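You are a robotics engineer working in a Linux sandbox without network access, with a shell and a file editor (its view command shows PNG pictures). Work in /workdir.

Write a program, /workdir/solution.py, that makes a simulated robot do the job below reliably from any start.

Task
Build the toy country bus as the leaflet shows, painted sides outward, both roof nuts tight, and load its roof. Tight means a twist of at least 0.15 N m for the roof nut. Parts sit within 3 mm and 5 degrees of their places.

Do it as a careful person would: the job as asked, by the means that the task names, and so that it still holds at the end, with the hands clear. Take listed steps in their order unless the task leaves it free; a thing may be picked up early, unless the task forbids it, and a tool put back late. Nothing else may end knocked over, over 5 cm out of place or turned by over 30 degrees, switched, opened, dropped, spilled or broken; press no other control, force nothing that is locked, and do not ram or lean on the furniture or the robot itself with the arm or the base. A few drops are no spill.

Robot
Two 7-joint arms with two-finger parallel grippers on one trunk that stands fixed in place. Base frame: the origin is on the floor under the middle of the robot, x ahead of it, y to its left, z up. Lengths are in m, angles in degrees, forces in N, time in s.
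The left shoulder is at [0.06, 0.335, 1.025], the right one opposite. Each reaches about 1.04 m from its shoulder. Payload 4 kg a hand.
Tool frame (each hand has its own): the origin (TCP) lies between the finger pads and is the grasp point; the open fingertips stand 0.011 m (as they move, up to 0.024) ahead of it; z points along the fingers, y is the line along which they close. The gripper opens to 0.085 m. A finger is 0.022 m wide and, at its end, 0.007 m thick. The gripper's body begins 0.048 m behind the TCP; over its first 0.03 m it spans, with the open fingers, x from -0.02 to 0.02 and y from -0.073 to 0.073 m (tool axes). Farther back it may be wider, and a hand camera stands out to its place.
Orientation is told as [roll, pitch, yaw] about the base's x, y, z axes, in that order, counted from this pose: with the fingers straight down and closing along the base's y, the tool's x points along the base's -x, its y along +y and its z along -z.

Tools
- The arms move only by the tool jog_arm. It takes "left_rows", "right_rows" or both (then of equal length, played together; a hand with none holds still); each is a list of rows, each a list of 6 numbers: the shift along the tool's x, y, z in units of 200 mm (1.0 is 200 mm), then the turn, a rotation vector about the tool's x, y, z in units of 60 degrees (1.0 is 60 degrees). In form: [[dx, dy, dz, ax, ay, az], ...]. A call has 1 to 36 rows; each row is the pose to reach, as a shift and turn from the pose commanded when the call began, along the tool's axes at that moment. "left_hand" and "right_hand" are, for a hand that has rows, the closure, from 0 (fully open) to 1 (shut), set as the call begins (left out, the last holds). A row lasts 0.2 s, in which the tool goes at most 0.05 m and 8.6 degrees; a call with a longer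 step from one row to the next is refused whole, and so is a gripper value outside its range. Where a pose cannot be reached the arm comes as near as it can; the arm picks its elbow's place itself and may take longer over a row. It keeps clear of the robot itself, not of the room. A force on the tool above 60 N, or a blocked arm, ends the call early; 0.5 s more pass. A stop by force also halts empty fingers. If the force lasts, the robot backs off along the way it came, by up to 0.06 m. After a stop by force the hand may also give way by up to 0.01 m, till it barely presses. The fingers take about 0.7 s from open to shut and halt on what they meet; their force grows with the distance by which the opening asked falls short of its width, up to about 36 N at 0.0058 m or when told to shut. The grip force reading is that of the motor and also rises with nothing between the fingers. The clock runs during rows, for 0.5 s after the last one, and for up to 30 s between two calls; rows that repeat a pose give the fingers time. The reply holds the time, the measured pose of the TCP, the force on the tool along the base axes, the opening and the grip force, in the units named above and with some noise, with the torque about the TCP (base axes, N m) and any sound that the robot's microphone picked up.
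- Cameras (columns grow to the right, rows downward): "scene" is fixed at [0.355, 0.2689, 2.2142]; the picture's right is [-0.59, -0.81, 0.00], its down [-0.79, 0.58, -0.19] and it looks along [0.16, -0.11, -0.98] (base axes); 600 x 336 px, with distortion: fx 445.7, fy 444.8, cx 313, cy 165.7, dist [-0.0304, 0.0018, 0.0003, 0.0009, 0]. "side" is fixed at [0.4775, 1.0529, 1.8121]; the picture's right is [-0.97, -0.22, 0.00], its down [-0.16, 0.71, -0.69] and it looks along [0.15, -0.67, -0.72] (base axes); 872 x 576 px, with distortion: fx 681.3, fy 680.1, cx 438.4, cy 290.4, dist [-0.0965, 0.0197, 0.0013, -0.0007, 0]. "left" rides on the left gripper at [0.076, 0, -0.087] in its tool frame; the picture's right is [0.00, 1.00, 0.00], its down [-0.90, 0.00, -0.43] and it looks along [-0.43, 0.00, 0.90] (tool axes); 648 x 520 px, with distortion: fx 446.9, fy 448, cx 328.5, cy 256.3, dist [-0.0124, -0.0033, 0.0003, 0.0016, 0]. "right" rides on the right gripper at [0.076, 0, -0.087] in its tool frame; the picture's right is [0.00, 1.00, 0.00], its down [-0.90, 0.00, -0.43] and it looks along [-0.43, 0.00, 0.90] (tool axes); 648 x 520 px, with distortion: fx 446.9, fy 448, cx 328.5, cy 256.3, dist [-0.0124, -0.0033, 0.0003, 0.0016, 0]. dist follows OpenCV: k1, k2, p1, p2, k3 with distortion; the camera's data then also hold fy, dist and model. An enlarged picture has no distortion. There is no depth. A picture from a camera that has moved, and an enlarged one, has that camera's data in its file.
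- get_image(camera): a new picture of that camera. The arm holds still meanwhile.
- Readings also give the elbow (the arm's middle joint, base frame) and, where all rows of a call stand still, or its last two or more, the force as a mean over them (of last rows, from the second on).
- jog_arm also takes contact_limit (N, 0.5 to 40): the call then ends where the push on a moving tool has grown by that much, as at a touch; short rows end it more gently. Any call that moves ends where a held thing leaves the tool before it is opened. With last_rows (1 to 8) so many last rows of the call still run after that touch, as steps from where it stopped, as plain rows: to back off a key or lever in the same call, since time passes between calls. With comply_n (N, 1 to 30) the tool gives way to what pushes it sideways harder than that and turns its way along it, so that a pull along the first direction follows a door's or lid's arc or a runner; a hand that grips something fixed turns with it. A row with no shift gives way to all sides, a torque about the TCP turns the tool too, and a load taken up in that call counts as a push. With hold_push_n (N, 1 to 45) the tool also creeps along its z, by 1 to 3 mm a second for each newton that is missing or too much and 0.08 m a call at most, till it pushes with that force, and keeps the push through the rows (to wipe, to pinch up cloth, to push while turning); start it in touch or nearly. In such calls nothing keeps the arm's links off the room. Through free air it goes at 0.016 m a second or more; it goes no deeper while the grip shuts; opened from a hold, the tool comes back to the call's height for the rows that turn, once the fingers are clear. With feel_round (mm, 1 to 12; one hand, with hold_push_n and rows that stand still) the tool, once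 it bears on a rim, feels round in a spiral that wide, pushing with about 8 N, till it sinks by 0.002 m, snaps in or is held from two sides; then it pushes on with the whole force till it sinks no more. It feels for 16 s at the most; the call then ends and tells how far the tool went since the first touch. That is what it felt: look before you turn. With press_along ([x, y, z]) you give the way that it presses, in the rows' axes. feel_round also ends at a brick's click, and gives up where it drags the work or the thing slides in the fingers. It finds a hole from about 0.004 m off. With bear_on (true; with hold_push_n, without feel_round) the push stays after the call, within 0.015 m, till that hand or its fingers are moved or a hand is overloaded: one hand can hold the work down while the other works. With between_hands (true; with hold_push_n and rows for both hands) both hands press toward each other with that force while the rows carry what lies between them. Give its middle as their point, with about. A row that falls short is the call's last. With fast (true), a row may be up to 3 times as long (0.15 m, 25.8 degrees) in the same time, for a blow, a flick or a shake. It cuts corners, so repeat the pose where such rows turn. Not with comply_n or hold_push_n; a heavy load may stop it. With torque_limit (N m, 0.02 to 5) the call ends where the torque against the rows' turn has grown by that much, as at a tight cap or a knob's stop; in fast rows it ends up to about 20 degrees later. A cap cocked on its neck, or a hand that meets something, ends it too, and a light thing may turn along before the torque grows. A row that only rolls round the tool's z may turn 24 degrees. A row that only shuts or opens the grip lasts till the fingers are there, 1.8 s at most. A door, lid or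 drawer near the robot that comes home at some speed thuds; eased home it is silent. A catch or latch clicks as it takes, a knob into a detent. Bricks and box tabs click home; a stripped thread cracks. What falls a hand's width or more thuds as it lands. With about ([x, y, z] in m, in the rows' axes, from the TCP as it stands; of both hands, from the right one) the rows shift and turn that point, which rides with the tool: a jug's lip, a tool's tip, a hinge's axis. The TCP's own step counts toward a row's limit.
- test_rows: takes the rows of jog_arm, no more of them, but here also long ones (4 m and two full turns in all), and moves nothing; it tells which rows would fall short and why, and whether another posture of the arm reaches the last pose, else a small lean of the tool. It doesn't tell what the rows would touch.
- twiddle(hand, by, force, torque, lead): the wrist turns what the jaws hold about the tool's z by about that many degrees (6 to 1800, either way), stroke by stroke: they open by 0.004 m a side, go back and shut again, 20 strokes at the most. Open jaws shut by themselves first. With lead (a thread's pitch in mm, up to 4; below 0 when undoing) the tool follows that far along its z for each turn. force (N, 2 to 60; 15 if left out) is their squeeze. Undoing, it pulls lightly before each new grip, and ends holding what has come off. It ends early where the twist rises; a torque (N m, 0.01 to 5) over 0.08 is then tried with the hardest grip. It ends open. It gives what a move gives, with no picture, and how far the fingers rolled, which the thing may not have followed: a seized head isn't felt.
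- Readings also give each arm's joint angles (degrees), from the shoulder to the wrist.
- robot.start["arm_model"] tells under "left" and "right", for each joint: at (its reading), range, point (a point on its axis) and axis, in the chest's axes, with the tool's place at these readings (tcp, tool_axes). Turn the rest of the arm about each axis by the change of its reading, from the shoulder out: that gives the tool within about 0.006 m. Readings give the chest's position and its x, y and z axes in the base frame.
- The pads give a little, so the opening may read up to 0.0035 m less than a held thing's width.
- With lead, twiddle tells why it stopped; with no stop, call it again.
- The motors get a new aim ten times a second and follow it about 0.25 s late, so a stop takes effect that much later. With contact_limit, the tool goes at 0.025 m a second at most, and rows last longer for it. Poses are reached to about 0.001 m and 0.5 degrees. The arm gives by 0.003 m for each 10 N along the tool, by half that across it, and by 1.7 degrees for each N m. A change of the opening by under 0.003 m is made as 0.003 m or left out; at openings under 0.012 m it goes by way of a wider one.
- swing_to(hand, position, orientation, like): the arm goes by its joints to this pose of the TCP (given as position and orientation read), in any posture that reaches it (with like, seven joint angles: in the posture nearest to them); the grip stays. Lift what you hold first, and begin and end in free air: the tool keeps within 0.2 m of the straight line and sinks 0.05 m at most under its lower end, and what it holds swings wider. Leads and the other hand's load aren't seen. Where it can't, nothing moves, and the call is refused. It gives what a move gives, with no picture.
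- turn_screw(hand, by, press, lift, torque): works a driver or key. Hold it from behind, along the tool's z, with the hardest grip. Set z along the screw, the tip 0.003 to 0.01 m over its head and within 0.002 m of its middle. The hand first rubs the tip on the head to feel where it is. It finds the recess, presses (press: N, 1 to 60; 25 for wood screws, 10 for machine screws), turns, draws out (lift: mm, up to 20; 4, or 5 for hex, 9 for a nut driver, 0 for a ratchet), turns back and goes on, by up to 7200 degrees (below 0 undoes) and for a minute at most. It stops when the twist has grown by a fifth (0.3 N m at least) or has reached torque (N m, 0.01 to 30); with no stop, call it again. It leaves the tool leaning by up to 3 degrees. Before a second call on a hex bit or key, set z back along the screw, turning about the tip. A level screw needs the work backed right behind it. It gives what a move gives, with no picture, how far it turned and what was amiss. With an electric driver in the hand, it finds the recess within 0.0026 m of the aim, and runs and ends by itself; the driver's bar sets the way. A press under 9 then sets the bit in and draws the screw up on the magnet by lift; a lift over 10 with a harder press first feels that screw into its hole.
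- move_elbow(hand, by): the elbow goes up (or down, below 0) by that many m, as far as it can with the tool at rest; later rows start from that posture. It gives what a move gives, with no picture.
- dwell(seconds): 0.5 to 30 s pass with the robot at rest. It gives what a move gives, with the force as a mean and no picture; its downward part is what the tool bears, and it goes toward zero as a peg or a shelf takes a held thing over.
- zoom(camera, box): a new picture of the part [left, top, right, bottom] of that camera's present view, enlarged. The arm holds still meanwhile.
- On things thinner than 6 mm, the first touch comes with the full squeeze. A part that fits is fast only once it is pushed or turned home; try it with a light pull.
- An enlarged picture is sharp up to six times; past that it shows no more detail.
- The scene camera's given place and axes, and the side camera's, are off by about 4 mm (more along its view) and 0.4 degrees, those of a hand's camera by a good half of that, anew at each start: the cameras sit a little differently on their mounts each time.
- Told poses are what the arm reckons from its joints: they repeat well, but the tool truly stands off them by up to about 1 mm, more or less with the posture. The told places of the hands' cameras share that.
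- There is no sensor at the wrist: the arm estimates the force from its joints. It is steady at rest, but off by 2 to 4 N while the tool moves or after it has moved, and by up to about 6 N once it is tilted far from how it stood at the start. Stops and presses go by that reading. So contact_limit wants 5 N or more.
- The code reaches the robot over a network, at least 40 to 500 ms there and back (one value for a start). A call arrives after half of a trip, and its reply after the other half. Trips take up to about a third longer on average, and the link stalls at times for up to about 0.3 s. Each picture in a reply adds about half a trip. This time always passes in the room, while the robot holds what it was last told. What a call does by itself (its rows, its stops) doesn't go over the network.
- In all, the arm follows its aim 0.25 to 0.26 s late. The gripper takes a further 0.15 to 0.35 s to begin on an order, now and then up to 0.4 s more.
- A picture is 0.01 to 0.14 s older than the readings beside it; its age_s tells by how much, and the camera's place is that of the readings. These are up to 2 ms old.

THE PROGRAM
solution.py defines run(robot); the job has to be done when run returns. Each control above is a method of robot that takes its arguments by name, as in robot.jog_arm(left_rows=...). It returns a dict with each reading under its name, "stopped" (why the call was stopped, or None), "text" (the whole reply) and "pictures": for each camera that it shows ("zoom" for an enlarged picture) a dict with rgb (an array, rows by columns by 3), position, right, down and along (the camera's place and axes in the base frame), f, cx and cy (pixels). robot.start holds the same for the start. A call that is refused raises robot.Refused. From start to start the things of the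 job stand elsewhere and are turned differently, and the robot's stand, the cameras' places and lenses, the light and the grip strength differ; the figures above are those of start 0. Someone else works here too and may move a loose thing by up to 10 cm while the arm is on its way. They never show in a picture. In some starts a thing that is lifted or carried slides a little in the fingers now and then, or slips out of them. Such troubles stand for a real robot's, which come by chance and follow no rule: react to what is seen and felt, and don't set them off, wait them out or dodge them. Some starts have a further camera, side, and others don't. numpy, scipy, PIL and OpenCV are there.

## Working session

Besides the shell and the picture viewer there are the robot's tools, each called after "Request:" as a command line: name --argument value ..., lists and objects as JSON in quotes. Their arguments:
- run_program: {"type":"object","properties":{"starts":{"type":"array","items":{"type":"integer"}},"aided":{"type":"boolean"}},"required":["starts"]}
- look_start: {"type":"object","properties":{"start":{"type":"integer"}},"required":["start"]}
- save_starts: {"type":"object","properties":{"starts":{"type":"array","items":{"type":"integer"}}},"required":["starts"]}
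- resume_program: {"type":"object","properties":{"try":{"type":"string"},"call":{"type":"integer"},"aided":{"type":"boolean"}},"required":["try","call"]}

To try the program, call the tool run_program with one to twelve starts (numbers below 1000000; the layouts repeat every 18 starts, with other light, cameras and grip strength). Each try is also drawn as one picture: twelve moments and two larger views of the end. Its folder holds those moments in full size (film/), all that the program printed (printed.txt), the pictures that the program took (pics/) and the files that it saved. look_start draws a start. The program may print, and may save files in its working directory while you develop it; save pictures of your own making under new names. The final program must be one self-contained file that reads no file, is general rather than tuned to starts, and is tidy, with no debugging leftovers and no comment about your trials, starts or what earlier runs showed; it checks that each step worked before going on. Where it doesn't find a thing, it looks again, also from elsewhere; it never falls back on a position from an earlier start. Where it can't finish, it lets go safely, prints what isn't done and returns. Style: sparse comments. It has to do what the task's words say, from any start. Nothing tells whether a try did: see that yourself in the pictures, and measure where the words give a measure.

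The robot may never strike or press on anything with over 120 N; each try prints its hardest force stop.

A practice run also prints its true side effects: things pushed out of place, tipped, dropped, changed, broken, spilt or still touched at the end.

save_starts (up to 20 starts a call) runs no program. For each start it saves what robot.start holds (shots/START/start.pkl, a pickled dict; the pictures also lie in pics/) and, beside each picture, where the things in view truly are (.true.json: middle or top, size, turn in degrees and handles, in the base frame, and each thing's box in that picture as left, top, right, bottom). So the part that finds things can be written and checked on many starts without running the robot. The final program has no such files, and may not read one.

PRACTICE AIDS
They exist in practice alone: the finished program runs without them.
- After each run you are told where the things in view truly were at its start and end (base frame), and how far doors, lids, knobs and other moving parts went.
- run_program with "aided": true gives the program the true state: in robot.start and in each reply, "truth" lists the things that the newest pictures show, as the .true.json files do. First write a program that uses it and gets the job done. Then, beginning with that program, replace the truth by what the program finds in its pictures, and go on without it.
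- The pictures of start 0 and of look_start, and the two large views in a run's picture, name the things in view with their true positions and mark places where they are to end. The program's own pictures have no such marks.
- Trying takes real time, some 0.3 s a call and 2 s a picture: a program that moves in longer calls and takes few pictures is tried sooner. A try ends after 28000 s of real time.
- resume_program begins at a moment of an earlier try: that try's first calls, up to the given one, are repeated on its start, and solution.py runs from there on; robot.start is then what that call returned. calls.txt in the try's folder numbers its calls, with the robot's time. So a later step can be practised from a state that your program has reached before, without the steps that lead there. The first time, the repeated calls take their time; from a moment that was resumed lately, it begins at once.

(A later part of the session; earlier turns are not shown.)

Request:
run_program --starts '[504,505,506,507,508,509]'

```text
start 504: the program ran to its end; ended at 1529 s after 643 calls; force stops 0; side effects: none; picture: runs/039_start504/film.png
truly, at the start (base frame, m): bus chassis middle [0.777, 0.073, 0.769], turned -92.0 degrees; radiator grille middle [0.589, 0.514, 0.761], turned -86.0 degrees; bus bonnet middle [0.646, 0.225, 0.76], turned -118.0 degrees; windscreen frame middle [0.598, 0.46, 0.792], turned -77.0 degrees; bus tailboard middle [0.593, 0.385, 0.792], turned -94.0 degrees; green bus seat middle [0.627, -0.077, 0.765], turned -86.0 degrees; orange bus seat middle [0.586, -0.228, 0.765], turned -84.0 degrees; purple bus seat middle [0.614, -0.153, 0.765], turned -116.0 degrees; teal bus seat middle [0.581, -0.297, 0.765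], turned -73.0 degrees; bus side board middle [0.578, 0.141, 0.751], turned -91.0 degrees; bus side board middle [0.614, 0.07, 0.751], turned -89.0 degrees; bus roof middle [0.772, 0.416, 0.751], turned -99.0 degrees; roof crest middle [0.586, 0.32, 0.751], turned -56.0 degrees; bus ladder middle [0.569, -0.371, 0.792], turned -86.0 degrees; toy coffee sack middle [0.696, -0.144, 0.755], turned -81.0 degrees; toy orange load middle [0.671, -0.236, 0.754], turned -100.0 degrees
truly, at the end (base frame, m): bus chassis middle [0.621, -0.027, 0.769], turned -90.0 degrees; radiator grille middle [0.62, 0.137, 0.811], turned -90.0 degrees; bus bonnet middle [0.62, 0.096, 0.81], turned -91.0 degrees; windscreen frame middle [0.62, 0.056, 0.842], turned -90.0 degrees; bus tailboard middle [0.622, -0.149, 0.842], turned -90.0 degrees; green bus seat middle [0.621, 0.019, 0.815], turned -90.0 degrees; orange bus seat middle [0.62, -0.023, 0.815], turned -90.0 degrees; purple bus seat middle [0.621, -0.065, 0.815], turned -90.0 degrees; teal bus seat middle [0.621, -0.107, 0.815], turned -90.0 degrees; bus side board middle [0.576, -0.046, 0.801], turned -90.0 degrees; bus side board middle [0.666, -0.045, 0.801], turned 90.0 degrees; bus roof middle [0.621, -0.039, 0.889], turned -89.0 degrees; roof crest middle [0.619, 0.083, 0.898], turned -89.0 degrees; bus ladder middle [0.648, -0.182, 0.842], turned -89.0 degrees; toy coffee sack middle [0.598, 0.007, 0.902], turned -89.0 degrees; toy orange load middle [0.642, 0.007, 0.901], turned -89.0 degrees
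The bus is built and loaded.

start 505: the program ran to its end; ended at 1521 s after 657 calls; force stops 0; side effects: none; picture: runs/039_start505/film.png
truly, at the start (base frame, m): bus chassis middle [0.745, 0.065, 0.769], turned -92.0 degrees; radiator grille middle [0.592, 0.551, 0.761], turned -104.0 degrees; bus bonnet middle [0.609, 0.206, 0.76], turned -92.0 degrees; windscreen frame middle [0.616, 0.449, 0.792], turned -79.0 degrees; bus tailboard middle [0.596, 0.391, 0.792], turned -105.0 degrees; green bus seat middle [0.581, -0.085, 0.765], turned -83.0 degrees; orange bus seat middle [0.613, -0.239, 0.765], turned -90.0 degrees; purple bus seat middle [0.61, -0.174, 0.765], turned -104.0 degrees; teal bus seat middle [0.59, -0.292, 0.765], turned -110.0 degrees; bus side board middle [0.555, 0.042, 0.751], turned -92.0 degrees; bus side board middle [0.626, 0.041, 0.751], turned -90.0 degrees; bus roof middle [0.78, 0.429, 0.751], turned -72.0 degrees; roof crest middle [0.623, 0.285, 0.751], turned -74.0 degrees; bus ladder middle [0.593, -0.379, 0.792], turned -63.0 degrees; toy coffee sack middle [0.701, -0.17, 0.755], turned -80.0 degrees; toy orange load middle [0.689, -0.237, 0.754], turned -105.0 degrees
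truly, at the end (base frame, m): bus chassis middle [0.621, -0.026, 0.769], turned -90.0 degrees; radiator grille middle [0.62, 0.138, 0.811], turned -89.0 degrees; bus bonnet middle [0.62, 0.096, 0.81], turned -91.0 degrees; windscreen frame middle [0.62, 0.057, 0.842], turned -90.0 degrees; bus tailboard middle [0.622, -0.148, 0.842], turned -90.0 degrees; green bus seat middle [0.62, 0.02, 0.815], turned -89.0 degrees; orange bus seat middle [0.62, -0.022, 0.815], turned -90.0 degrees; purple bus seat middle [0.621, -0.064, 0.815], turned -89.0 degrees; teal bus seat middle [0.622, -0.106, 0.815], turned -89.0 degrees; bus side board middle [0.666, -0.044, 0.801], turned 90.0 degrees; bus side board middle [0.576, -0.045, 0.801], turned -89.0 degrees; bus roof middle [0.622, -0.037, 0.889], turned -89.0 degrees; roof crest middle [0.621, 0.085, 0.898], turned -90.0 degrees; bus ladder middle [0.648, -0.181, 0.842], turned -89.0 degrees; toy coffee sack middle [0.599, 0.009, 0.902], turned -89.0 degrees; toy orange load middle [0.643, 0.009, 0.901], turned -89.0 degrees
The bus is built and loaded.

start 506: the program ran to its end; ended at 1468 s after 670 calls; force stops 0; side effects: none; picture: runs/039_start506/film.png
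truly, at the start (base frame, m): bus chassis middle [0.748, 0.086, 0.769], turned -90.0 degrees; radiator grille middle [0.594, 0.54, 0.761], turned -77.0 degrees; bus bonnet middle [0.582, 0.221, 0.76], turned -58.0 degrees; windscreen frame middle [0.6, 0.453, 0.792], turned -70.0 degrees; bus tailboard middle [0.59, 0.347, 0.792], turned -83.0 degrees; green bus seat middle [0.619, -0.078, 0.765], turned -114.0 degrees; orange bus seat middle [0.592, -0.211, 0.765], turned -79.0 degrees; purple bus seat middle [0.622, -0.149, 0.765], turned -81.0 degrees; teal bus seat middle [0.596, -0.276, 0.765], turned -79.0 degrees; bus side board middle [0.576, 0.064, 0.751], turned -89.0 degrees; bus side board middle [0.612, 0.068, 0.751], turned -93.0 degrees; bus roof middle [0.798, 0.439, 0.751], turned -62.0 degrees; roof crest middle [0.596, 0.285, 0.751], turned -84.0 degrees; bus ladder middle [0.717, -0.297, 0.792], turned -121.0 degrees; toy coffee sack middle [0.709, -0.149, 0.755], turned -81.0 degrees; toy orange load middle [0.71, -0.227, 0.754], turned -90.0 degrees
truly, at the end (base frame, m): bus chassis middle [0.619, -0.027, 0.769], turned -90.0 degrees; radiator grille middle [0.618, 0.137, 0.811], turned -89.0 degrees; bus bonnet middle [0.618, 0.096, 0.81], turned -91.0 degrees; windscreen frame middle [0.618, 0.057, 0.842], turned -90.0 degrees; bus tailboard middle [0.62, -0.149, 0.842], turned -90.0 degrees; green bus seat middle [0.618, 0.019, 0.815], turned -90.0 degrees; orange bus seat middle [0.619, -0.023, 0.815], turned -90.0 degrees; purple bus seat middle [0.619, -0.064, 0.815], turned -90.0 degrees; teal bus seat middle [0.619, -0.107, 0.815], turned -89.0 degrees; bus side board middle [0.664, -0.045, 0.801], turned 90.0 degrees; bus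 side board middle [0.574, -0.045, 0.801], turned -90.0 degrees; bus roof middle [0.619, -0.038, 0.889], turned -89.0 degrees; roof crest middle [0.618, 0.084, 0.898], turned -89.0 degrees; bus ladder middle [0.646, -0.182, 0.842], turned -90.0 degrees; toy coffee sack middle [0.597, 0.008, 0.902], turned -89.0 degrees; toy orange load middle [0.64, 0.008, 0.901], turned -89.0 degrees
Trouble: the green seat is not where it was.
The bus is built and loaded.

start 507: the program ran to its end; ended at 1326 s after 649 calls; force stops 0; side effects: none; picture: runs/039_start507/film.png
truly, at the start (base frame, m): bus chassis middle [0.765, 0.065, 0.769], turned -86.0 degrees; radiator grille middle [0.615, 0.541, 0.761], turned -65.0 degrees; bus bonnet middle [0.626, 0.227, 0.76], turned -96.0 degrees; windscreen frame middle [0.599, 0.465, 0.792], turned -90.0 degrees; bus tailboard middle [0.607, 0.36, 0.792], turned -104.0 degrees; green bus seat middle [0.598, -0.102, 0.765], turned -98.0 degrees; orange bus seat middle [0.577, -0.219, 0.765], turned -86.0 degrees; purple bus seat middle [0.622, -0.166, 0.765], turned -97.0 degrees; teal bus seat middle [0.592, -0.285, 0.765], turned -94.0 degrees; bus side board middle [0.57, 0.039, 0.751], turned -98.0 degrees; bus side board middle [0.621, 0.028, 0.751], turned -91.0 degrees; bus roof middle [0.753, 0.422, 0.751], turned -93.0 degrees; roof crest middle [0.597, 0.301, 0.751], turned -80.0 degrees; bus ladder middle [0.567, -0.34, 0.792], turned -58.0 degrees; toy coffee sack middle [0.704, -0.179, 0.755], turned -88.0 degrees; toy orange load middle [0.698, -0.249, 0.754], turned -86.0 degrees
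truly, at the end (base frame, m): bus chassis middle [0.617, -0.025, 0.769], turned -90.0 degrees; radiator grille middle [0.618, 0.139, 0.811], turned -90.0 degrees; bus bonnet middle [0.618, 0.098, 0.81], turned -92.0 degrees; windscreen frame middle [0.617, 0.058, 0.842], turned -90.0 degrees; bus tailboard middle [0.617, -0.147, 0.842], turned -91.0 degrees; green bus seat middle [0.617, 0.021, 0.815], turned -90.0 degrees; orange bus seat middle [0.617, -0.021, 0.815], turned -90.0 degrees; purple bus seat middle [0.618, -0.063, 0.815], turned -90.0 degrees; teal bus seat middle [0.617, -0.105, 0.815], turned -90.0 degrees; bus side board middle [0.572, -0.043, 0.801], turned -90.0 degrees; bus side board middle [0.662, -0.044, 0.801], turned 90.0 degrees; bus roof middle [0.617, -0.036, 0.889], turned -90.0 degrees; roof crest middle [0.616, 0.085, 0.898], turned -90.0 degrees; bus ladder middle [0.643, -0.18, 0.842], turned -90.0 degrees; toy coffee sack middle [0.595, 0.009, 0.902], turned -89.0 degrees; toy orange load middle [0.639, 0.01, 0.901], turned -90.0 degrees
The bus is built and loaded.

start 508: the program ran to its end; ended at 1472 s after 594 calls; force stops 0; side effects: none; picture: runs/039_start508/film.png
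truly, at the start (base frame, m): bus chassis middle [0.731, 0.081, 0.769], turned -88.0 degrees; radiator grille middle [0.643, 0.557, 0.761], turned -103.0 degrees; bus bonnet middle [0.595, 0.199, 0.76], turned -92.0 degrees; windscreen frame middle [0.594, 0.445, 0.792], turned -107.0 degrees; bus tailboard middle [0.602, 0.391, 0.792], turned -85.0 degrees; green bus seat middle [0.581, -0.082, 0.765], turned -67.0 degrees; orange bus seat middle [0.614, -0.218, 0.765], turned -110.0 degrees; purple bus seat middle [0.582, -0.137, 0.765], turned -89.0 degrees; teal bus seat middle [0.576, -0.296, 0.765], turned -97.0 degrees; bus side board middle [0.575, 0.06, 0.751], turned -90.0 degrees; bus side board middle [0.613, 0.06, 0.751], turned -84.0 degrees; bus roof middle [0.809, 0.429, 0.751], turned -103.0 degrees; roof crest middle [0.599, 0.261, 0.751], turned -93.0 degrees; bus ladder middle [0.587, -0.358, 0.792], turned -124.0 degrees; toy coffee sack middle [0.68, -0.135, 0.755], turned -99.0 degrees; toy orange load middle [0.715, -0.209, 0.754], turned -95.0 degrees
truly, at the end (base frame, m): bus chassis middle [0.62, -0.026, 0.769], turned -90.0 degrees; radiator grille middle [0.621, 0.138, 0.811], turned -90.0 degrees; bus bonnet middle [0.62, 0.097, 0.81], turned -92.0 degrees; windscreen frame middle [0.621, 0.057, 0.842], turned -90.0 degrees; bus tailboard middle [0.619, -0.148, 0.842], turned -90.0 degrees; green bus seat middle [0.62, 0.02, 0.815], turned -90.0 degrees; orange bus seat middle [0.619, -0.022, 0.815], turned -90.0 degrees; purple bus seat middle [0.62, -0.064, 0.815], turned -90.0 degrees; teal bus seat middle [0.619, -0.106, 0.815], turned -90.0 degrees; bus side board middle [0.665, -0.044, 0.801], turned 90.0 degrees; bus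 side board middle [0.575, -0.044, 0.801], turned -90.0 degrees; bus roof middle [0.901, 0.405, 0.751], turned -103.0 degrees; roof crest middle [0.599, 0.261, 0.751], turned -93.0 degrees; bus ladder middle [0.587, -0.358, 0.792], turned -124.0 degrees; toy coffee sack middle [0.627, -0.267, 0.755], turned -99.0 degrees; toy orange load middle [0.715, -0.209, 0.754], turned -95.0 degrees
Trouble: the roof is not where it was.
Trouble: the hand had no room to grasp the roof.
Trouble: the hand had no room to grasp the roof.
Trouble: the hand had no room to grasp the roof.
Trouble: the hand had no room to grasp the roof.
Trouble: the hand had no room to grasp the roof.
Trouble: the hand had no room to grasp the roof.
Trouble: the hand had no room to grasp the roof.
Trouble: the hand had no room to grasp the roof.
Trouble: the hand had no room to grasp the roof.
Trouble: the hand had no room to grasp the roof.
Trouble: the hand had no room to grasp the roof.
Not done. Still to be fitted: roof, nut, nut, ladder, crest, wheel, churn, suitcase, oranges, sack.

start 509: the program ran to its end; ended at 1587 s after 741 calls; force stops 0; side effects: none; picture: runs/039_start509/film.png
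truly, at the start (base frame, m): bus chassis middle [0.753, 0.087, 0.769], turned -95.0 degrees; radiator grille middle [0.605, 0.516, 0.761], turned -104.0 degrees; bus bonnet middle [0.577, 0.217, 0.76], turned -87.0 degrees; windscreen frame middle [0.615, 0.449, 0.792], turned -96.0 degrees; bus tailboard middle [0.589, 0.385, 0.792], turned -86.0 degrees; green bus seat middle [0.576, -0.096, 0.765], turned -91.0 degrees; orange bus seat middle [0.621, -0.236, 0.765], turned -89.0 degrees; purple bus seat middle [0.593, -0.17, 0.765], turned -73.0 degrees; teal bus seat middle [0.621, -0.286, 0.765], turned -101.0 degrees; bus side board middle [0.573, 0.06, 0.751], turned -94.0 degrees; bus side board middle [0.645, 0.055, 0.751], turned -92.0 degrees; bus roof middle [0.751, 0.436, 0.751], turned -86.0 degrees; roof crest middle [0.613, 0.335, 0.751], turned -88.0 degrees; bus ladder middle [0.568, -0.381, 0.792], turned -62.0 degrees; toy coffee sack middle [0.705, -0.168, 0.755], turned -70.0 degrees; toy orange load middle [0.704, -0.274, 0.754], turned -99.0 degrees
truly, at the end (base frame, m): bus chassis middle [0.617, -0.027, 0.769], turned -89.0 degrees; radiator grille middle [0.616, 0.137, 0.811], turned -89.0 degrees; bus bonnet middle [0.616, 0.095, 0.81], turned -91.0 degrees; windscreen frame middle [0.616, 0.056, 0.842], turned -90.0 degrees; bus tailboard middle [0.619, -0.149, 0.842], turned -90.0 degrees; green bus seat middle [0.617, 0.019, 0.815], turned -89.0 degrees; orange bus seat middle [0.617, -0.023, 0.815], turned -90.0 degrees; purple bus seat middle [0.618, -0.065, 0.815], turned -90.0 degrees; teal bus seat middle [0.618, -0.107, 0.815], turned -90.0 degrees; bus side board middle [0.663, -0.046, 0.801], turned 90.0 degrees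; bus side board middle [0.573, -0.046, 0.801], turned -89.0 degrees; bus roof middle [0.618, -0.038, 0.889], turned -89.0 degrees; roof crest middle [0.617, 0.083, 0.898], turned -89.0 degrees; bus ladder middle [0.645, -0.182, 0.842], turned -90.0 degrees; toy coffee sack middle [0.595, 0.006, 0.902], turned -89.0 degrees; toy orange load middle [0.64, 0.008, 0.901], turned -89.0 degrees
Trouble: the green seat is not where it was.
Trouble: the right arm was stopped: stopped in row 4 (right hand): the held thing left the tool; the commanded
The bus is built and loaded.
```

```bash
cd /workdir/runs/039_start508; grep -n "^==" log.txt | tail -30 | head -12; awk '/cpu[0-9]* roof/{f=1} f' log.txt | grep -v has_moved | cut -c1-200 | head -50; cp $(ls fits/*_free.jpg | sed -n 2p) /tmp/a.jpg
```

```text
144:== #150 t250 cpu89 green seat
179:== #220 t350 cpu97 orange seat
198:== #242 t381 cpu100 purple seat
218:== #265 t413 cpu102 teal seat
241:== #288 t441 cpu106 board
267:== #346 t527 cpu111 board
283:== #374 t573 cpu114 review board
305:== #387 t601 cpu119 roof
311:== #395 t624 cpu122 review roof
338:== #412 t680 cpu157 roof
342:== #412 t680 cpu162 review roof
370:== #430 t755 cpu200 roof
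== #387 t601 cpu119 roof
   #390 fit chassis q0.91 (0.0 -0.7 0.4)(-0.0 -0.0 -0.0) e1149
 #390 t615 take roof m3.4 left w6 o18 at (-0.3 -52.6 36.5) yaw 77>90 lean (5.0 -1.2) ease 26 44 from (810.2 429.2) to (620.6 -37.2)
   #393 fit roof q0.37 (-8.3 12.9 0.2)(-0.0 -0.0 7.2) e283
   #395 fit roof q0.53 (-10.2 5.1 -0.0)(0.0 -0.0 -0.1) e341
PRINT Trouble: the roof is not where it was.
== #395 t624 cpu122 review roof
   #403 fit chassis q0.84 (0.2 1.8 -0.7)(-0.1 -0.0 -0.1) e53
 #403 REFIND roof
  search roof 2.21(902.9 405.8)-103 2.21(902.9 405.8)-103 1.92(903.0 406.4)77
  free m2.48 (903.0 406.0 751.3) (-0.00 0.00 1.00) -103 next []
  free m2.50 (901.6 406.1 751.3) (0.00 -0.00 1.00) -103 next []
   #412 fit chassis q0.00 (0.0 0.0 0.0)(0.0 0.0 0.0) e0
  refound (901.6 406.1 751.3) (0.00 -0.00 1.00) -103
== #412 t680 cpu157 roof
 #412 SHOVE roof (901.6 406.1 751.3)
 #412 shoved ['(842.6 350.4 928.2)', '(420.3 -550.2 1029.0)']
PRINT Trouble: the hand had no room to grasp the roof.
== #412 t680 cpu162 review roof
   #421 fit chassis q0.00 (0.0 0.0 0.0)(0.0 0.0 0.0) e0
 #421 REFIND roof
  search roof 2.22(902.1 406.3)-103 2.22(902.1 406.3)-103 1.93(902.2 407.1)77
  free m2.49 (902.2 406.6 751.3) (0.00 -0.00 1.00) -103 next []
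  free m2.50 (901.8 406.2 751.3) (0.00 -0.00 1.00) -103 next []
   #430 fit chassis q0.00 (0.0 0.0 0.0)(0.0 0.0 0.0) e0
  refound (901.8 406.2 751.3) (0.00 -0.00 1.00) -103
== #430 t755 cpu200 roof
 #430 SHOVE roof (901.8 406.2 751.3)
 #430 shoved ['(835.3 349.8 923.9)', '(420.3 -550.2 1029.0)']
PRINT Trouble: the hand had no room to grasp the roof.
== #430 t755 cpu206 review roof
   #439 fit chassis q0.00 (0.0 0.0 0.0)(0.0 0.0 0.0) e0
 #439 REFIND roof
  search roof 2.21(902.2 406.2)-103 2.21(902.2 406.2)-103 1.93(902.3 407.0)77
  free m2.48 (902.3 406.5 751.3) (-0.00 0.00 1.00) -103 next []
  free m2.48 (901.6 406.3 751.3) (-0.00 0.00 1.00) -103 next []
   #448 fit chassis q0.00 (0.0 0.0 0.0)(0.0 0.0 0.0) e0
  refound (901.6 406.3 751.3) (-0.00 0.00 1.00) -103
== #448 t830 cpu243 roof
 #448 SHOVE roof (901.6 406.3 751.3)
 #448 shoved ['(835.0 349.9 924.8)', '(420.3 -550.2 1029.0)']
PRINT Trouble: the hand had no room to grasp the roof.
== #448 t830 cpu249 review roof
   #457 fit chassis q0.00 (0.0 0.0 0.0)(0.0 0.0 0.0) e0
 #457 REFIND roof
  search roof 2.20(902.2 406.3)-103 2.20(902.2 406.3)-103 1.91(902.3 407.1)77
  free m2.47 (902.3 406.5 751.3) (-0.00 -0.00 1.00) -103 next []
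  free m2.48 (901.8 406.4 751.3) (-0.00 -0.00 1.00) -103 next []
   #466 fit chassis q0.00 (0.0 0.0 0.0)(0.0 0.0 0.0) e0
  refound (901.8 406.4 751.3) (-0.00 -0.00 1.00) -103
```

View /tmp/a.jpg

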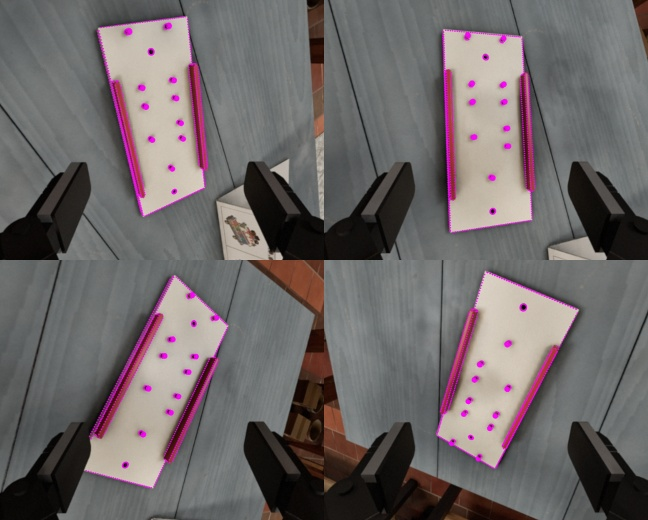

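```bash
cd /workdir; wc -l src/*.py; cat src/p0_head.py src/p6_plan.py
```

```text
    74 src/p0_head.py
   194 src/p1_shapes.py
    83 src/p2_models.py
   124 src/p3_fit.py
   207 src/p4_arm.py
   336 src/p5_find.py
   189 src/p6_plan.py
   301 src/p7_bench.py
   475 src/p8_job.py
  1983 total
"""Builds the toy country bus: finds the parts with the hand cameras, fits them in the
leaflet's order, tightens the roof nuts and loads the roof."""
import collections
import contextlib
import functools
import itertools

import cv2
import numpy as np
from numpy.linalg import inv
from scipy.ndimage import gaussian_filter
from scipy.spatial import ConvexHull
from scipy.spatial.transform import Rotation

MM = 1e-3
UP = np.array([0.0, 0.0, 1.0])
HANDS = ('left', 'right')


# ---------------------------------------------------------------- frames

def unit(v):
    v = np.asarray(v, float)
    return v / np.maximum(np.linalg.norm(v, axis=-1, keepdims=True), 1e-12)


def frame(position=(0, 0, 0), axes=None):
    T = np.eye(4)
    T[:3, 3] = position
    if axes is not None:
        T[:3, :3] = axes
    return T


def turn(axis, degrees):
    return frame(axes=Rotation.from_euler(axis, degrees, degrees=True).as_matrix())


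def upright(x, y, z, yaw):
    return frame((x, y, z)) @ turn('z', yaw)


def raised(T, height):
    return frame(height * UP) @ T


def apply(T, points):
    return np.asarray(points) @ T[:3, :3].T + T[:3, 3]


def twist(step):
    return frame(step[:3], Rotation.from_rotvec(step[3:]).as_matrix())


def untwist(T):
    return np.r_[T[:3, 3], Rotation.from_matrix(T[:3, :3]).as_rotvec()]


def gap(A, B):
    """Distance (m) and angle (degrees) between two poses."""
    step = untwist(inv(A) @ B)
    return np.linalg.norm(step[:3]), np.degrees(np.linalg.norm(step[3:]))


def yaw_of(T):
    return np.degrees(np.arctan2(T[1, 0], T[0, 0]))


def wrap(degrees):
    return (degrees + 180) % 360 - 180


def spread(mm, degrees):
    return np.r_[np.ones(3) * mm * MM, np.radians(np.ones(3) * degrees)]


# ---------------------------------------------------------------- room for the hand, and ways to grasp

MARGINS = np.array([1, 2, 3, 5, 8, 12]) * MM
Plan = collections.namedtuple('Plan', 'merit arm start goal grasp width opening')


class Relief:
    """The height of all that stands on the table, in 1 mm cells, widened by each of the margins."""

    def __init__(self, placed, table):
        self.corner = table[:2, 3] - (0.45, 0.65)
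        height = np.full((900, 1300), table[2, 3], np.float32)
        for shape, T in placed:
            for solid in shape.body:
                cells = self.cells(apply(T, solid.points))
                (i, j), (k, m) = cells.min(0), cells.max(0) + 1
                places = np.stack(np.mgrid[i:k, j:m], -1) * MM + self.corner
                normals = solid.planes[:, :3] @ T[:3, :3].T
                rate = np.where(np.abs(normals[:, 2]) < 1e-6, 1e-6, normals[:, 2])
                levels = (normals @ T[:3, 3] - solid.planes[:, 3] - places @ normals[:, :2].T) / rate
                top, bottom = levels[..., rate > 0].min(-1), levels[..., rate < 0].max(-1)
                height[i:k, j:m] = np.maximum(height[i:k, j:m], np.where(top >= bottom, top, 0))
        self.maps = []
        for margin, step in zip(MARGINS, np.diff(MARGINS, prepend=0)):
            size = 2 * round(step / MM) + 1
            height = cv2.dilate(height, cv2.getStructuringElement(cv2.MORPH_ELLIPSE, (size, size)))
            self.maps.append(height + np.float32(0.5 * MM + 0.4 * margin))

    def cells(self, points):
        return np.clip(np.rint((points[..., :2] - self.corner) / MM).astype(np.int32), 0, (899, 1299))

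    def distances(self):
        bare = self.maps[0] < self.maps[0].min() + MM
        return cv2.distanceTransform(bare.astype(np.uint8), cv2.DIST_L2, 5) * MM

    def clearance(self, points):
        """The level distance from a cloud of points to the nearest thing."""
        cells = self.cells(points)
        return self.distances[cells[..., 0], cells[..., 1]].min(-1)

    def lift(self, points, grade=-1):
        """How far a cloud of points must rise to keep that margin; below zero it may sink."""
        cells = self.cells(points)
        return (self.maps[grade][cells[..., 0], cells[..., 1]] - points[..., 2]).max(-1)


@functools.lru_cache(None)
def hand_cloud(millimetres):
    """Points on the fingers, and on the rest of the hand, in the tool frame."""
    solids = gripper(millimetres).body
    return (np.vstack([solid.sample(4 * MM) for solid in solids[:4]]),
            np.vstack([solid.sample((9 if solid.radius < 0.1 else 20) * MM) for solid in solids[4:]]))


def hand_lift(relief, opening, axes, places, grade):
    """How far the hand, turned so and put at each of the places, must rise to keep a margin."""
    fingers, rest = hand_cloud(round(min(opening, WIDE) / MM))
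    return np.maximum(relief.lift(places[:, None] + fingers @ axes.T, grade),
                      relief.lift(places[:, None] + rest @ axes.T, min(grade + 2, len(MARGINS) - 1)))


@functools.lru_cache(None)
def faces(shape):
    """Pairs of opposite faces that the pads can take: axis, middle, width, and a 1 mm map of them.

    The map reads 1 where both pads bear, and far below zero where something stands in their way."""
    spans = {(axis, *np.round([solid.points[:, axis].min(), solid.points[:, axis].max()], 4))
             for solid in shape.body if solid.radius > min(15 * MM, 0.9 * shape.radius) or solid.paint == 'brass'
             for axis in range(3)}
    spans |= {(axis, -high, high) for axis, low, high in spans if (axis, -high, -low) in spans}
    found = []
    for axis, low, high in sorted(spans):
        if 5.5 * MM < high - low < 76 * MM:
            plane = np.delete(np.arange(3), axis)
            corner, end = shape.points.min(0)[plane] - 1.5 * MM, shape.points.max(0)[plane] + 2 * MM
            grid = np.stack(np.meshgrid(*map(np.arange, corner, end, (MM, MM)), indexing='ij'), -1)
            inside = [shape.holds(np.insert(grid, axis, level, -1))
                      for level in (low + 0.6 * MM, high - 0.6 * MM, low - 0.8 * MM, high + 0.8 * MM)]
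            bearing = (inside[0] & inside[1]) - 1000.0 * (inside[2] | inside[3])
            if (bearing > 0).sum() > 30:
                found.append((axis, (low + high) / 2, high - low, corner, bearing))
    return found


@functools.lru_cache(50)
def holds(shape, up, leans):
    """Ways to hold a shape whose up is given: width, tool axes, TCP places and their merits, in its frame."""
    up, found = unit(up), []
    for axis, middle, width, corner, bearing in faces(shape):
        closing = np.eye(3)[axis]
        if abs(closing @ up) > 0.72 or (shape.is_round and axis == 0):
            continue
        plane = np.delete(np.arange(3), axis)
        rise = unit(up - closing * (closing @ up))
        side = np.cross(closing, rise)
        patch = np.insert(corner + np.argwhere(bearing > 0) * MM, axis, middle, 1)
        top, tip = (patch @ rise).max(), fingertip(width)
        centre = np.clip(shape.middle @ side, (patch @ side).min(), (patch @ side).max())
        along = centre + np.r_[-85:-30:10, -25:26:2.5, 35:90:10] * MM
        along = along[(along > (patch @ side).min() - 25 * MM) & (along < (patch @ side).max() + 25 * MM)]
        u, v = np.meshgrid(along, top + np.arange(-10 * MM, tip, MM), indexing='ij')
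        places = closing * middle + u.reshape(-1, 1) * side + v.reshape(-1, 1) * rise
        s, t = np.mgrid[-10:11:2, 1:37:2].reshape(2, -1) * MM
        for lean in np.radians(leans):
            ahead = side * np.sin(lean) - rise * np.cos(lean)
            across = np.cross(closing, ahead)
            pad = places[:, None] + s[:, None] * across + (tip - t)[:, None] * ahead
            cells = np.clip(np.rint((pad[..., plane] - corner) / MM).astype(int), 0, np.array(bearing.shape) - 1)
            touch = bearing[cells[..., 0], cells[..., 1]]
            area = 4 * np.where(touch > 0, t < 30 * MM, touch).sum(1)
            good = (area > 30) & ((touch > 0) @ t > 3.3 * MM * (touch > 0).sum(1))
            if good.any():
                share = np.maximum(touch[good], 0) / np.maximum(touch[good], 0).sum(1, keepdims=True)
                arm = np.einsum('ij,ijk->ik', share, pad[good]) - shape.middle
                merit = (4 * np.sqrt(np.minimum(area[good], 300) / 300) - 0.08 * np.abs(arm @ side) / MM
                         - 0.01 * np.abs(arm @ rise) / MM - 0.1 * np.maximum(share @ t / MM - 16, 0)
                         - 1.5 * lean ** 2 - 4 * (closing @ up) ** 2)
                if shape.is_round and axis == 1:
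                    aside = np.abs((places[good] - shape.middle) @ across) / MM
                    merit -= 0.3 * np.maximum(aside - 4, 0) if lean else 100 * (aside > 1)
                found += [(width, np.c_[sign * across, sign * closing, ahead], places[good], merit) for sign in (1, -1)]
    return sorted(found, key=lambda hold: -hold[3].max())


def room(relief, T, axes, places, openings):
    """For each TCP place on a part at T, the number of margins that the hand keeps there."""
    places = apply(T, places)
    _, first, column = np.unique(relief.cells(places) @ (1300, 1), return_index=True, return_inverse=True)
    kept = np.zeros(len(places), int)
    for grade, opening in enumerate(openings):
        floor = places[first, 2] + hand_lift(relief, opening, T[:3, :3] @ axes, places[first], grade)
        kept += (kept == grade) & (places[:, 2] >= floor[column])
        if kept.max() <= grade:
            break
    return kept


def strain(rise):
    """The cost of leaning the hand, from the upward part of its z axis."""
    lean = np.arccos(np.clip(-rise, -1, 1))
    return 1.5 * lean ** 2 + 10 * max(lean - 0.95, 0) ** 2


def dread(arm, tool, failures):
    """The cost of a hand pose like those of grasps that have failed; one failure may be chance."""
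    return 2 * max(sum(max(1 - gap(tool, T)[1] / 60, 0) for other, T in failures if other is arm) - 1, 0)


def best_plan(arms, shape, starts, goals, before, after, failures=(), leans=range(-60, 61, 5)):
    """The best way to take a part from one of its start poses to one of the goals, or None.

    Starts and goals are (pose, cost) pairs. before and after are the reliefs at the two ends."""
    worth = np.array([-np.inf, -3.0, -1.2, -0.5, 0.0])
    up = starts[0][0][2, :3]
    best = Plan(-20, *[None] * 6)
    for width, axes, places, merit in holds(shape, tuple(up.round(2)), leans):
        if merit.max() < best.merit:
            break
        level = [(T, cost + max(strain(T[2, :3] @ axes[:, 2]) - strain(up @ axes[:, 2]), 0))
                 for T, cost in goals if T[2, :3] @ axes[:, 2] < -0.15 and abs(T[2, :3] @ axes[:, 1]) < 0.2]
        openings = [width + 2 * margin + 2 * MM for margin in MARGINS[:4] if width + 2 * margin <= WIDE]
        ends = [(starts, before, openings), (level, after, [width + 4.5 * MM] * 4)]
        sample, rooms = frame(places[merit.argmax()], axes), {}
        for arm in arms if level else ():
            total, picks = merit, []
            for end, (poses, relief, widths) in enumerate(ends):
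                values = np.full((len(poses), len(places)), -np.inf)
                for k, (T, cost) in enumerate(poses):
                    tool = T @ sample
                    slack = arm.ease(tool)
                    if slack > -15 * MM:
                        if (end, k) not in rooms:
                            rooms[end, k] = room(relief, T, axes, places, widths)
                        low_view = max(66 * MM - tool[2, :3] @ CAMERA[:3, 3], 0) / (20 * MM)
                        sight_line = np.linspace(apply(T, (0, 0, 15 * MM)), (tool @ CAMERA)[:3, 3], 30)
                        risk = relief.lift(sight_line, 0) > 0 if end else dread(arm, tool, failures)
                        values[k] = worth[rooms[end, k]] - cost - low_view - risk + min(slack - 25 * MM, 0) / (25 * MM)
                total, picks = total + values.max(0), picks + [values.argmax(0)]
                if total.max() < best.merit:
                    break
            else:
                for n in np.argsort(-total)[:12]:
                    grasp, start, goal = frame(places[n], axes), starts[picks[0][n]][0], level[picks[1][n]][0]
                    if total[n] > best.merit and min(arm.ease(start @ grasp), arm.ease(goal @ grasp)) > 0:
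                        best = Plan(total[n], arm, start, goal, grasp, width, min(WIDE, openings[rooms[0, picks[0][n]][n] - 1]))
    return best if best.arm else None
```

```bash
cd /workdir; cat src/p7_bench.py
```

```text
# ---------------------------------------------------------------- the table and what is known to be on it

TABLE = frame((0.87, 0.08, 0.74))
SEARCH_ORDER = ['chassis', 'roof', 'leaflet', 'tailboard', 'windscreen', 'bonnet', *(f'{paint} seat' for paint in SEAT_X),
                'board', 'board', 'crest', 'ladder', 'grille', 'sack', 'oranges', 'suitcase', 'nut', 'nut', 'wheel', 'churn']
SURE, PLAIN = 0.68, 0.78
LIKELY, FOUND, CERTAIN = 0.9, 1.45, 2.0
SAG, PLAY, THREAD = 9 * MM, 3.5 * MM, 6 * MM


class Thing:
    """A part. Once it is fitted, base is what it stands on and step is its place in STEPS."""

    def __init__(self, kind):
        self.kind, self.shape = kind, SHAPES[kind]
        self.pose, self.base, self.step = None, None, None
        self.failures = []

    @property
    def middle(self):
        return apply(self.pose, self.shape.middle)

    @property
    def stands(self):
        return self.pose[2, 2] > 0.9


class Bench:
    """Keeps track of the things and moves the arms among them."""

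    def __init__(self, robot):
        self.robot = robot
        self.arms = [Arm(robot, hand) for hand in HANDS]
        self.table = TABLE
        self.things = [Thing(kind) for kind in SEARCH_ORDER]
        self.chassis, self.roof, self.leaflet = self.things[:3]
        self.active, self.assemblies = None, {}

    @property
    def level(self):
        return self.table[2, 3]

    def family(self, thing):
        """The thing and all that is fitted on it."""
        return [thing] + [rider for part in self.things if part.base is thing for rider in self.family(part)]

    def loose(self):
        return [thing for thing in self.things[1:] if not thing.base and thing is not self.leaflet]

    def site(self, step):
        """What the part of a step stands on, and its place there."""
        _, base, (x, y, z, yaw) = STEPS[step]
        return getattr(self, base), upright(x * MM, y * MM, z * MM, yaw)

    def sits(self, thing, step):
        """Whether a part is on the pegs of that step, or a nut on its stud."""
        base, place = self.site(step)
        above, beside = thing.shape.misfit(thing.pose, base.pose @ place)
        return thing.stands and beside < PLAY and abs(above) < PLAY + THREAD * (thing.kind == 'nut')

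    def join(self, thing, step):
        base, place = self.site(step)
        thing.pose, thing.base, thing.step = base.pose @ place, base, step

    def put(self, thing, T):
        """Gives the thing a new pose; all that is joined to it goes along."""
        shift = T @ inv(thing.pose)
        for member in self.family(self.chassis if thing.base else thing):
            member.pose = shift @ member.pose

    def placed(self, without=()):
        return [(t.shape, t.pose) for t in self.things if t.pose is not None and t not in without]

    def relief(self, without=()):
        return Relief(self.placed([*without, *(arm.held for arm in self.arms)]), self.table)

    def assembly(self, members):
        """One shape for things that are fitted together, in the frame of the first."""
        key = tuple((member, member.step) for member in members)
        if len(members) == 1:
            return members[0].shape
        if key not in self.assemblies:
            back = inv(members[0].pose)
            self.assemblies[key] = Shape([solid.moved(back @ t.pose) for t in members for solid in t.shape.solids], 3.0)
        return self.assemblies[key]

    # ------------------------------------------------------------ moving

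    def headroom(self, arm, relief, T, opening=None, grade=-1, sag=0.0):
        """How far the hand, with what it holds, must rise from the pose to stand clear."""
        lift = max(hand_lift(relief, width, T[:3, :3], T[None, :3, 3], grade % len(MARGINS))[0]
                   for width in {arm.width, opening or arm.width})
        return max(lift, relief.lift(apply(T @ arm.grip, arm.held.shape.cloud), grade) + sag) if arm.held else lift

    def move(self, arm, goal, opening=None, **options):
        """A straight move in free air."""
        stopped = arm.glide(goal, opening, **options)
        if stopped and stopped != 'out of reach':
            raise Trouble(f'the {arm.hand} arm was stopped: {stopped}')
        if arm.held and not arm.grips():
            raise Trouble(f'the {arm.held.kind} left the hand')
        arm.settle()

    def travel(self, arm, goal, opening=None):
        """Up, across and down to the goal, which the hand must be able to reach from above."""
        if self.active not in (None, arm):
            self.park(self.active)
        self.active = arm
        relief, start = self.relief(), arm.tool
        way = [arm.within(T) for T in [start] + arm.line(arm.aim, goal, 12 * MM)]
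        height = max(T[2, 3] + self.headroom(arm, relief, T, opening, sag=SAG) for T in way)
        if height > start[2, 3] + MM:
            self.move(arm, raised(arm.aim @ arm.bias, height - start[2, 3]))
        self.move(arm, raised(goal, max(0, height - goal[2, 3])), opening)
        if height > goal[2, 3] + 0.2 * MM:
            self.move(arm, goal, step=30 * MM)

    def park(self, arm):
        self.active = None
        self.travel(arm, tool_pose((0.42, 0.55 * arm.side, 1.03), 180, (0, -15)))
        self.active = None

    # ------------------------------------------------------------ looking

    def view_from(self, eye, target, arms=None):
        """A picture by whichever open hand gets there most easily."""
        poses = {arm: arm.viewpoint(eye, target) for arm in arms or self.arms}
        arm = max(poses, key=lambda a: min(a.slack(poses[a]), 30 * MM) + 5 * MM * (a is self.active))
        goal = arm.within(poses[arm])
        self.travel(arm, raised(goal, max(0, self.headroom(arm, self.relief(), goal, WIDE))), WIDE)
        return arm, arm.picture()

    def look_at(self, target, offsets, arms=None):
        eyes = (np.minimum(target + offset, (0.82, 1, 2)) for offset in offsets)
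        return [arm.view(picture) for arm, picture in (self.view_from(eye, target, arms) for eye in eyes)]

    def look_round(self, target, distance):
        return self.look_at(target, distance * unit([(0, 0.5, 1), (0.2, 0, 1), (-0.6, 0, 1), (0, -0.5, 1)]))

    def overview(self, shift=0.0):
        """Views of the whole table from above and from its near side."""
        x = self.table[0, 3] - 0.16 + shift
        views = []
        for arm, rows in zip(self.arms, ((0.1, 0.3, 0.5), (0.0, -0.17, -0.34))):
            stations = [((0.43, rows[0] + 0.1 * arm.side, self.level + 0.36), (x + 0.07, rows[0], self.level))]
            stations += [((x, y + shift, self.level + 0.41), (x, y + shift, self.level)) for y in rows]
            pictures = [self.view_from(eye, target, [arm])[1] for eye, target in stations]
            arm.calibrate(pictures)
            views += [arm.view(picture) for picture in pictures]
        return views

    def sights(self, views, without):
        sights = [Colours(view, self.table) for view in views]
        for sight in sights:
            sight.expect(self.placed(without))
        return sights

    def survey(self):
        """Finds the table and everything on it."""
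        for shift in (0.0, -0.05, 0.03):
            views = self.overview(shift)
            self.table = fit(SHAPES['table'], TABLE, views, np.r_[10 * MM, 10 * MM, 0.1 * MM, np.radians([0.01, 0.01, 1])]).pose
            self.park(self.active)
            scene = View(self.robot.get_image(camera='scene')['pictures']['scene'])
            sights = [Colours(view, self.table) for view in views + [scene]]
            for thing in sorted(self.things, key=lambda t: t.pose is None):
                if thing.pose is None:
                    found = (search(sights, thing.shape, self.table, self.placed(), range(-135, -44, 5)) if thing is self.leaflet
                             else search(sights[:-1], thing.shape, self.table, self.placed()))
                    thing.pose = found[0][1] if found and found[0][0] > FOUND else None
                for sight in sights if thing.pose is not None else ():
                    sight.open &= ~silhouette(sight.view, thing.shape, thing.pose, LEAFLET_FRINGE if thing is self.leaflet else 1)
            missing = [thing.kind for thing in self.things if thing.pose is None and thing is not self.leaflet]
            if not missing:
                break
        else:
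            raise Trouble(f'these were not found: {", ".join(missing)}')
        for thing in self.loose():
            self.orient(thing, views)
            if thing.kind in ALIKE_BOTH_WAYS and thing.pose[:3, 0] @ self.chassis.pose[:3, 0] < 0:
                thing.pose = thing.pose @ turn('z', 180)

    def look_across(self, thing):
        across = thing.pose[:3, int(thing.kind == 'board')]
        return self.look_at(thing.middle, [0.24 * UP + side * 0.13 * across for side in (1, -1)])

    def orient(self, thing, views):
        """Tells a standing part's front from its back by its mark."""
        if thing.shape.mark and thing.stands:
            score = mark_score(self.sights(views, [thing]), thing.shape, thing.pose)
            if abs(score) < 0.7:
                score += 2 * mark_score(self.sights(self.look_across(thing), [thing]), thing.shape, thing.pose)
            if score < -0.3:
                thing.pose = thing.pose @ turn('z', 180)

    def reorient(self, thing, views):
        """Like orient, for a part that may have tumbled and have its holes on top."""
        self.orient(thing, views)
        if thing.kind in HOLES and thing.stands and hole_shade(views, thing.shape, thing.pose, HOLES[thing.kind]) < 0.65:
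            middle = frame(thing.shape.middle)
            thing.pose = thing.pose @ middle @ turn('y' if thing.kind == 'board' else 'x', 180) @ inv(middle)

    def refit(self, shape, T, views, near, far, without, axes=None, latest=None):
        """A fit with the usual doubt, or where that is clearly better a wide one from the latest pose."""
        others = self.placed(without)
        close = fit(shape, T, views, near, others, axes)
        wide = fit(shape, T if latest is None else latest, views, far, others, axes)
        gain = wide.extent * (wide.quality - 0.6) - close.extent * (close.quality - 0.6)
        if wide.quality > close.quality + 0.05 and gain > 0.06 * close.extent + 5:
            return fit(shape, wide.pose, views, near, others, axes)
        return close

    def confirm(self, thing, *views):
        """Corrects the pose of a thing, and of what is fitted on it. False if it isn't there."""
        members = self.family(thing)
        shape = self.assembly(members)
        askew = thing in self.loose() and shape.offset(thing.pose, shape.laid(thing.pose, self.level)) > PLAY
        near, far = (np.r_[mm * MM, mm * MM, 0.8 * MM, np.radians([1.0 if askew else 0.15] * 2),
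                           min(mm * MM / shape.radius, np.radians(degrees))] for mm, degrees in ((1.5, 1.5), (8, 8)))
        T, quality, _ = self.refit(shape, thing.pose, views, near, far, members)
        if quality > SURE:
            self.put(thing, T)
        return quality > SURE

    def confirm_held(self, arm, view):
        """Corrects where the held part sits in the fingers. False if it isn't seen there."""
        thing = arm.held
        sag, closing = 2.0 if thing is self.roof else 0.3, view.tool[:3, 1]
        level = unit(np.cross(closing, UP))
        axes = np.c_[level, closing, np.cross(level, closing)]
        near, far = (np.r_[along * MM, 0.3 * MM, down * MM, np.radians([sag, degrees, 0.3])]
                     for along, down, degrees in ((1, 1, 0.7), (3, 6, 5)))
        pads = frame((0, 0, fingertip(arm.span) - 8 * MM))
        for swings in ([0], range(-96, 97, 12)):
            guesses = (view.tool @ pads @ turn('y', swing) @ inv(pads) @ arm.grip for swing in swings)
            fits = [self.refit(thing.shape, view.tool @ arm.first_grip, [view], near, far, [thing], axes, T) for T in guesses]
            T, quality, _ = max(fits, key=lambda found: (found.quality - SURE) * found.extent)
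            if quality > SURE:
                arm.grip = inv(view.tool) @ T
                break
        thing.pose = view.tool @ arm.grip
        return quality > SURE

    def refind(self, thing, views):
        """Searches for a part that isn't where it was: in these views, then on the whole table."""
        shape, last, others = thing.shape, thing.pose, self.placed([thing])
        best, pose, proof = LIKELY, last, None
        for everywhere in (False, True):
            views = views + self.overview() if everywhere else views
            sights = self.sights(views, [thing])
            places = [*blobs(sights, shape, self.relief([thing]), self.table),
                      *(apply(T, shape.middle) for _, T in search(sights, shape, self.table, others)[:1])]
            places = [place for place in places if any(np.linalg.norm(place - arm.shoulder) < 1.0 for arm in self.arms)]
            for merit, thing.pose in search_freely(sights, shape, places, self.table, others, last)[:3]:
                if merit > LIKELY and best < min(merit + 0.3, CERTAIN):
                    close = self.look_round(thing.middle, 0.15 + shape.radius)
                    merit, T = search_freely(self.sights(close, [thing]), shape, [thing.middle], self.table, others, thing.pose)[0]
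                    if merit > best and (merit > FOUND or fit(shape, T, close, spread(0.5, 0.5), others).quality > PLAIN):
                        best, pose, proof = merit, T, close
            thing.pose = pose
            if best > CERTAIN:
                break
        if not proof:
            raise Trouble(f'the {thing.kind} was not found')
        self.confirm(self.chassis, *proof)
        self.reorient(thing, proof)

    def refind_bus(self):
        """Searches round about the bus's last place."""
        views, bus, last = self.overview(), self.family(self.chassis), self.chassis.pose
        sights, T = self.sights(views, bus), last
        for step, yaws in ((25, range(-45, 46, 9)), (8, range(-12, 13, 4)), (3, range(-4, 5, 2))):
            T = sweep(sights, self.assembly(bus), T, step * MM, yaws, None)[0][2]
        self.put(self.chassis, T)
        if not self.confirm(self.chassis, *views):
            self.put(self.chassis, last)
            raise Trouble('the bus was not found')

    def has_moved(self, thing, views):
        members = self.family(thing)
        shape = self.assembly(members)
        T, quality, extent = fit(shape, thing.pose, views, spread(1, 1), self.placed(members))
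        return extent > 60 and (quality < SURE or bool(thing.base) and shape.offset(T, thing.pose) > 5 * MM)

    def review(self, focus):
        """Looks again at a thing and at all that is near it, and searches for what has moved."""
        views = self.look_round(focus.middle, 0.38)
        if not self.confirm(self.chassis, *views) and self.has_moved(self.chassis, views):
            self.refind_bus()
        others = [t for t in self.loose() if t is not focus]
        if focus in self.loose():
            self.refind(focus, views)
        others += [t for t in self.things if t.base and self.family(t) == [t] and not (self.roof.base and t.step in LOCKED_IN)]
        for thing in (t for t in others if self.has_moved(t, views)):
            step, thing.base, thing.step = thing.step, None, None
            with contextlib.suppress(Trouble):
                self.refind(thing, views)
            if step is not None and self.sits(thing, step):
                self.join(thing, step)
```

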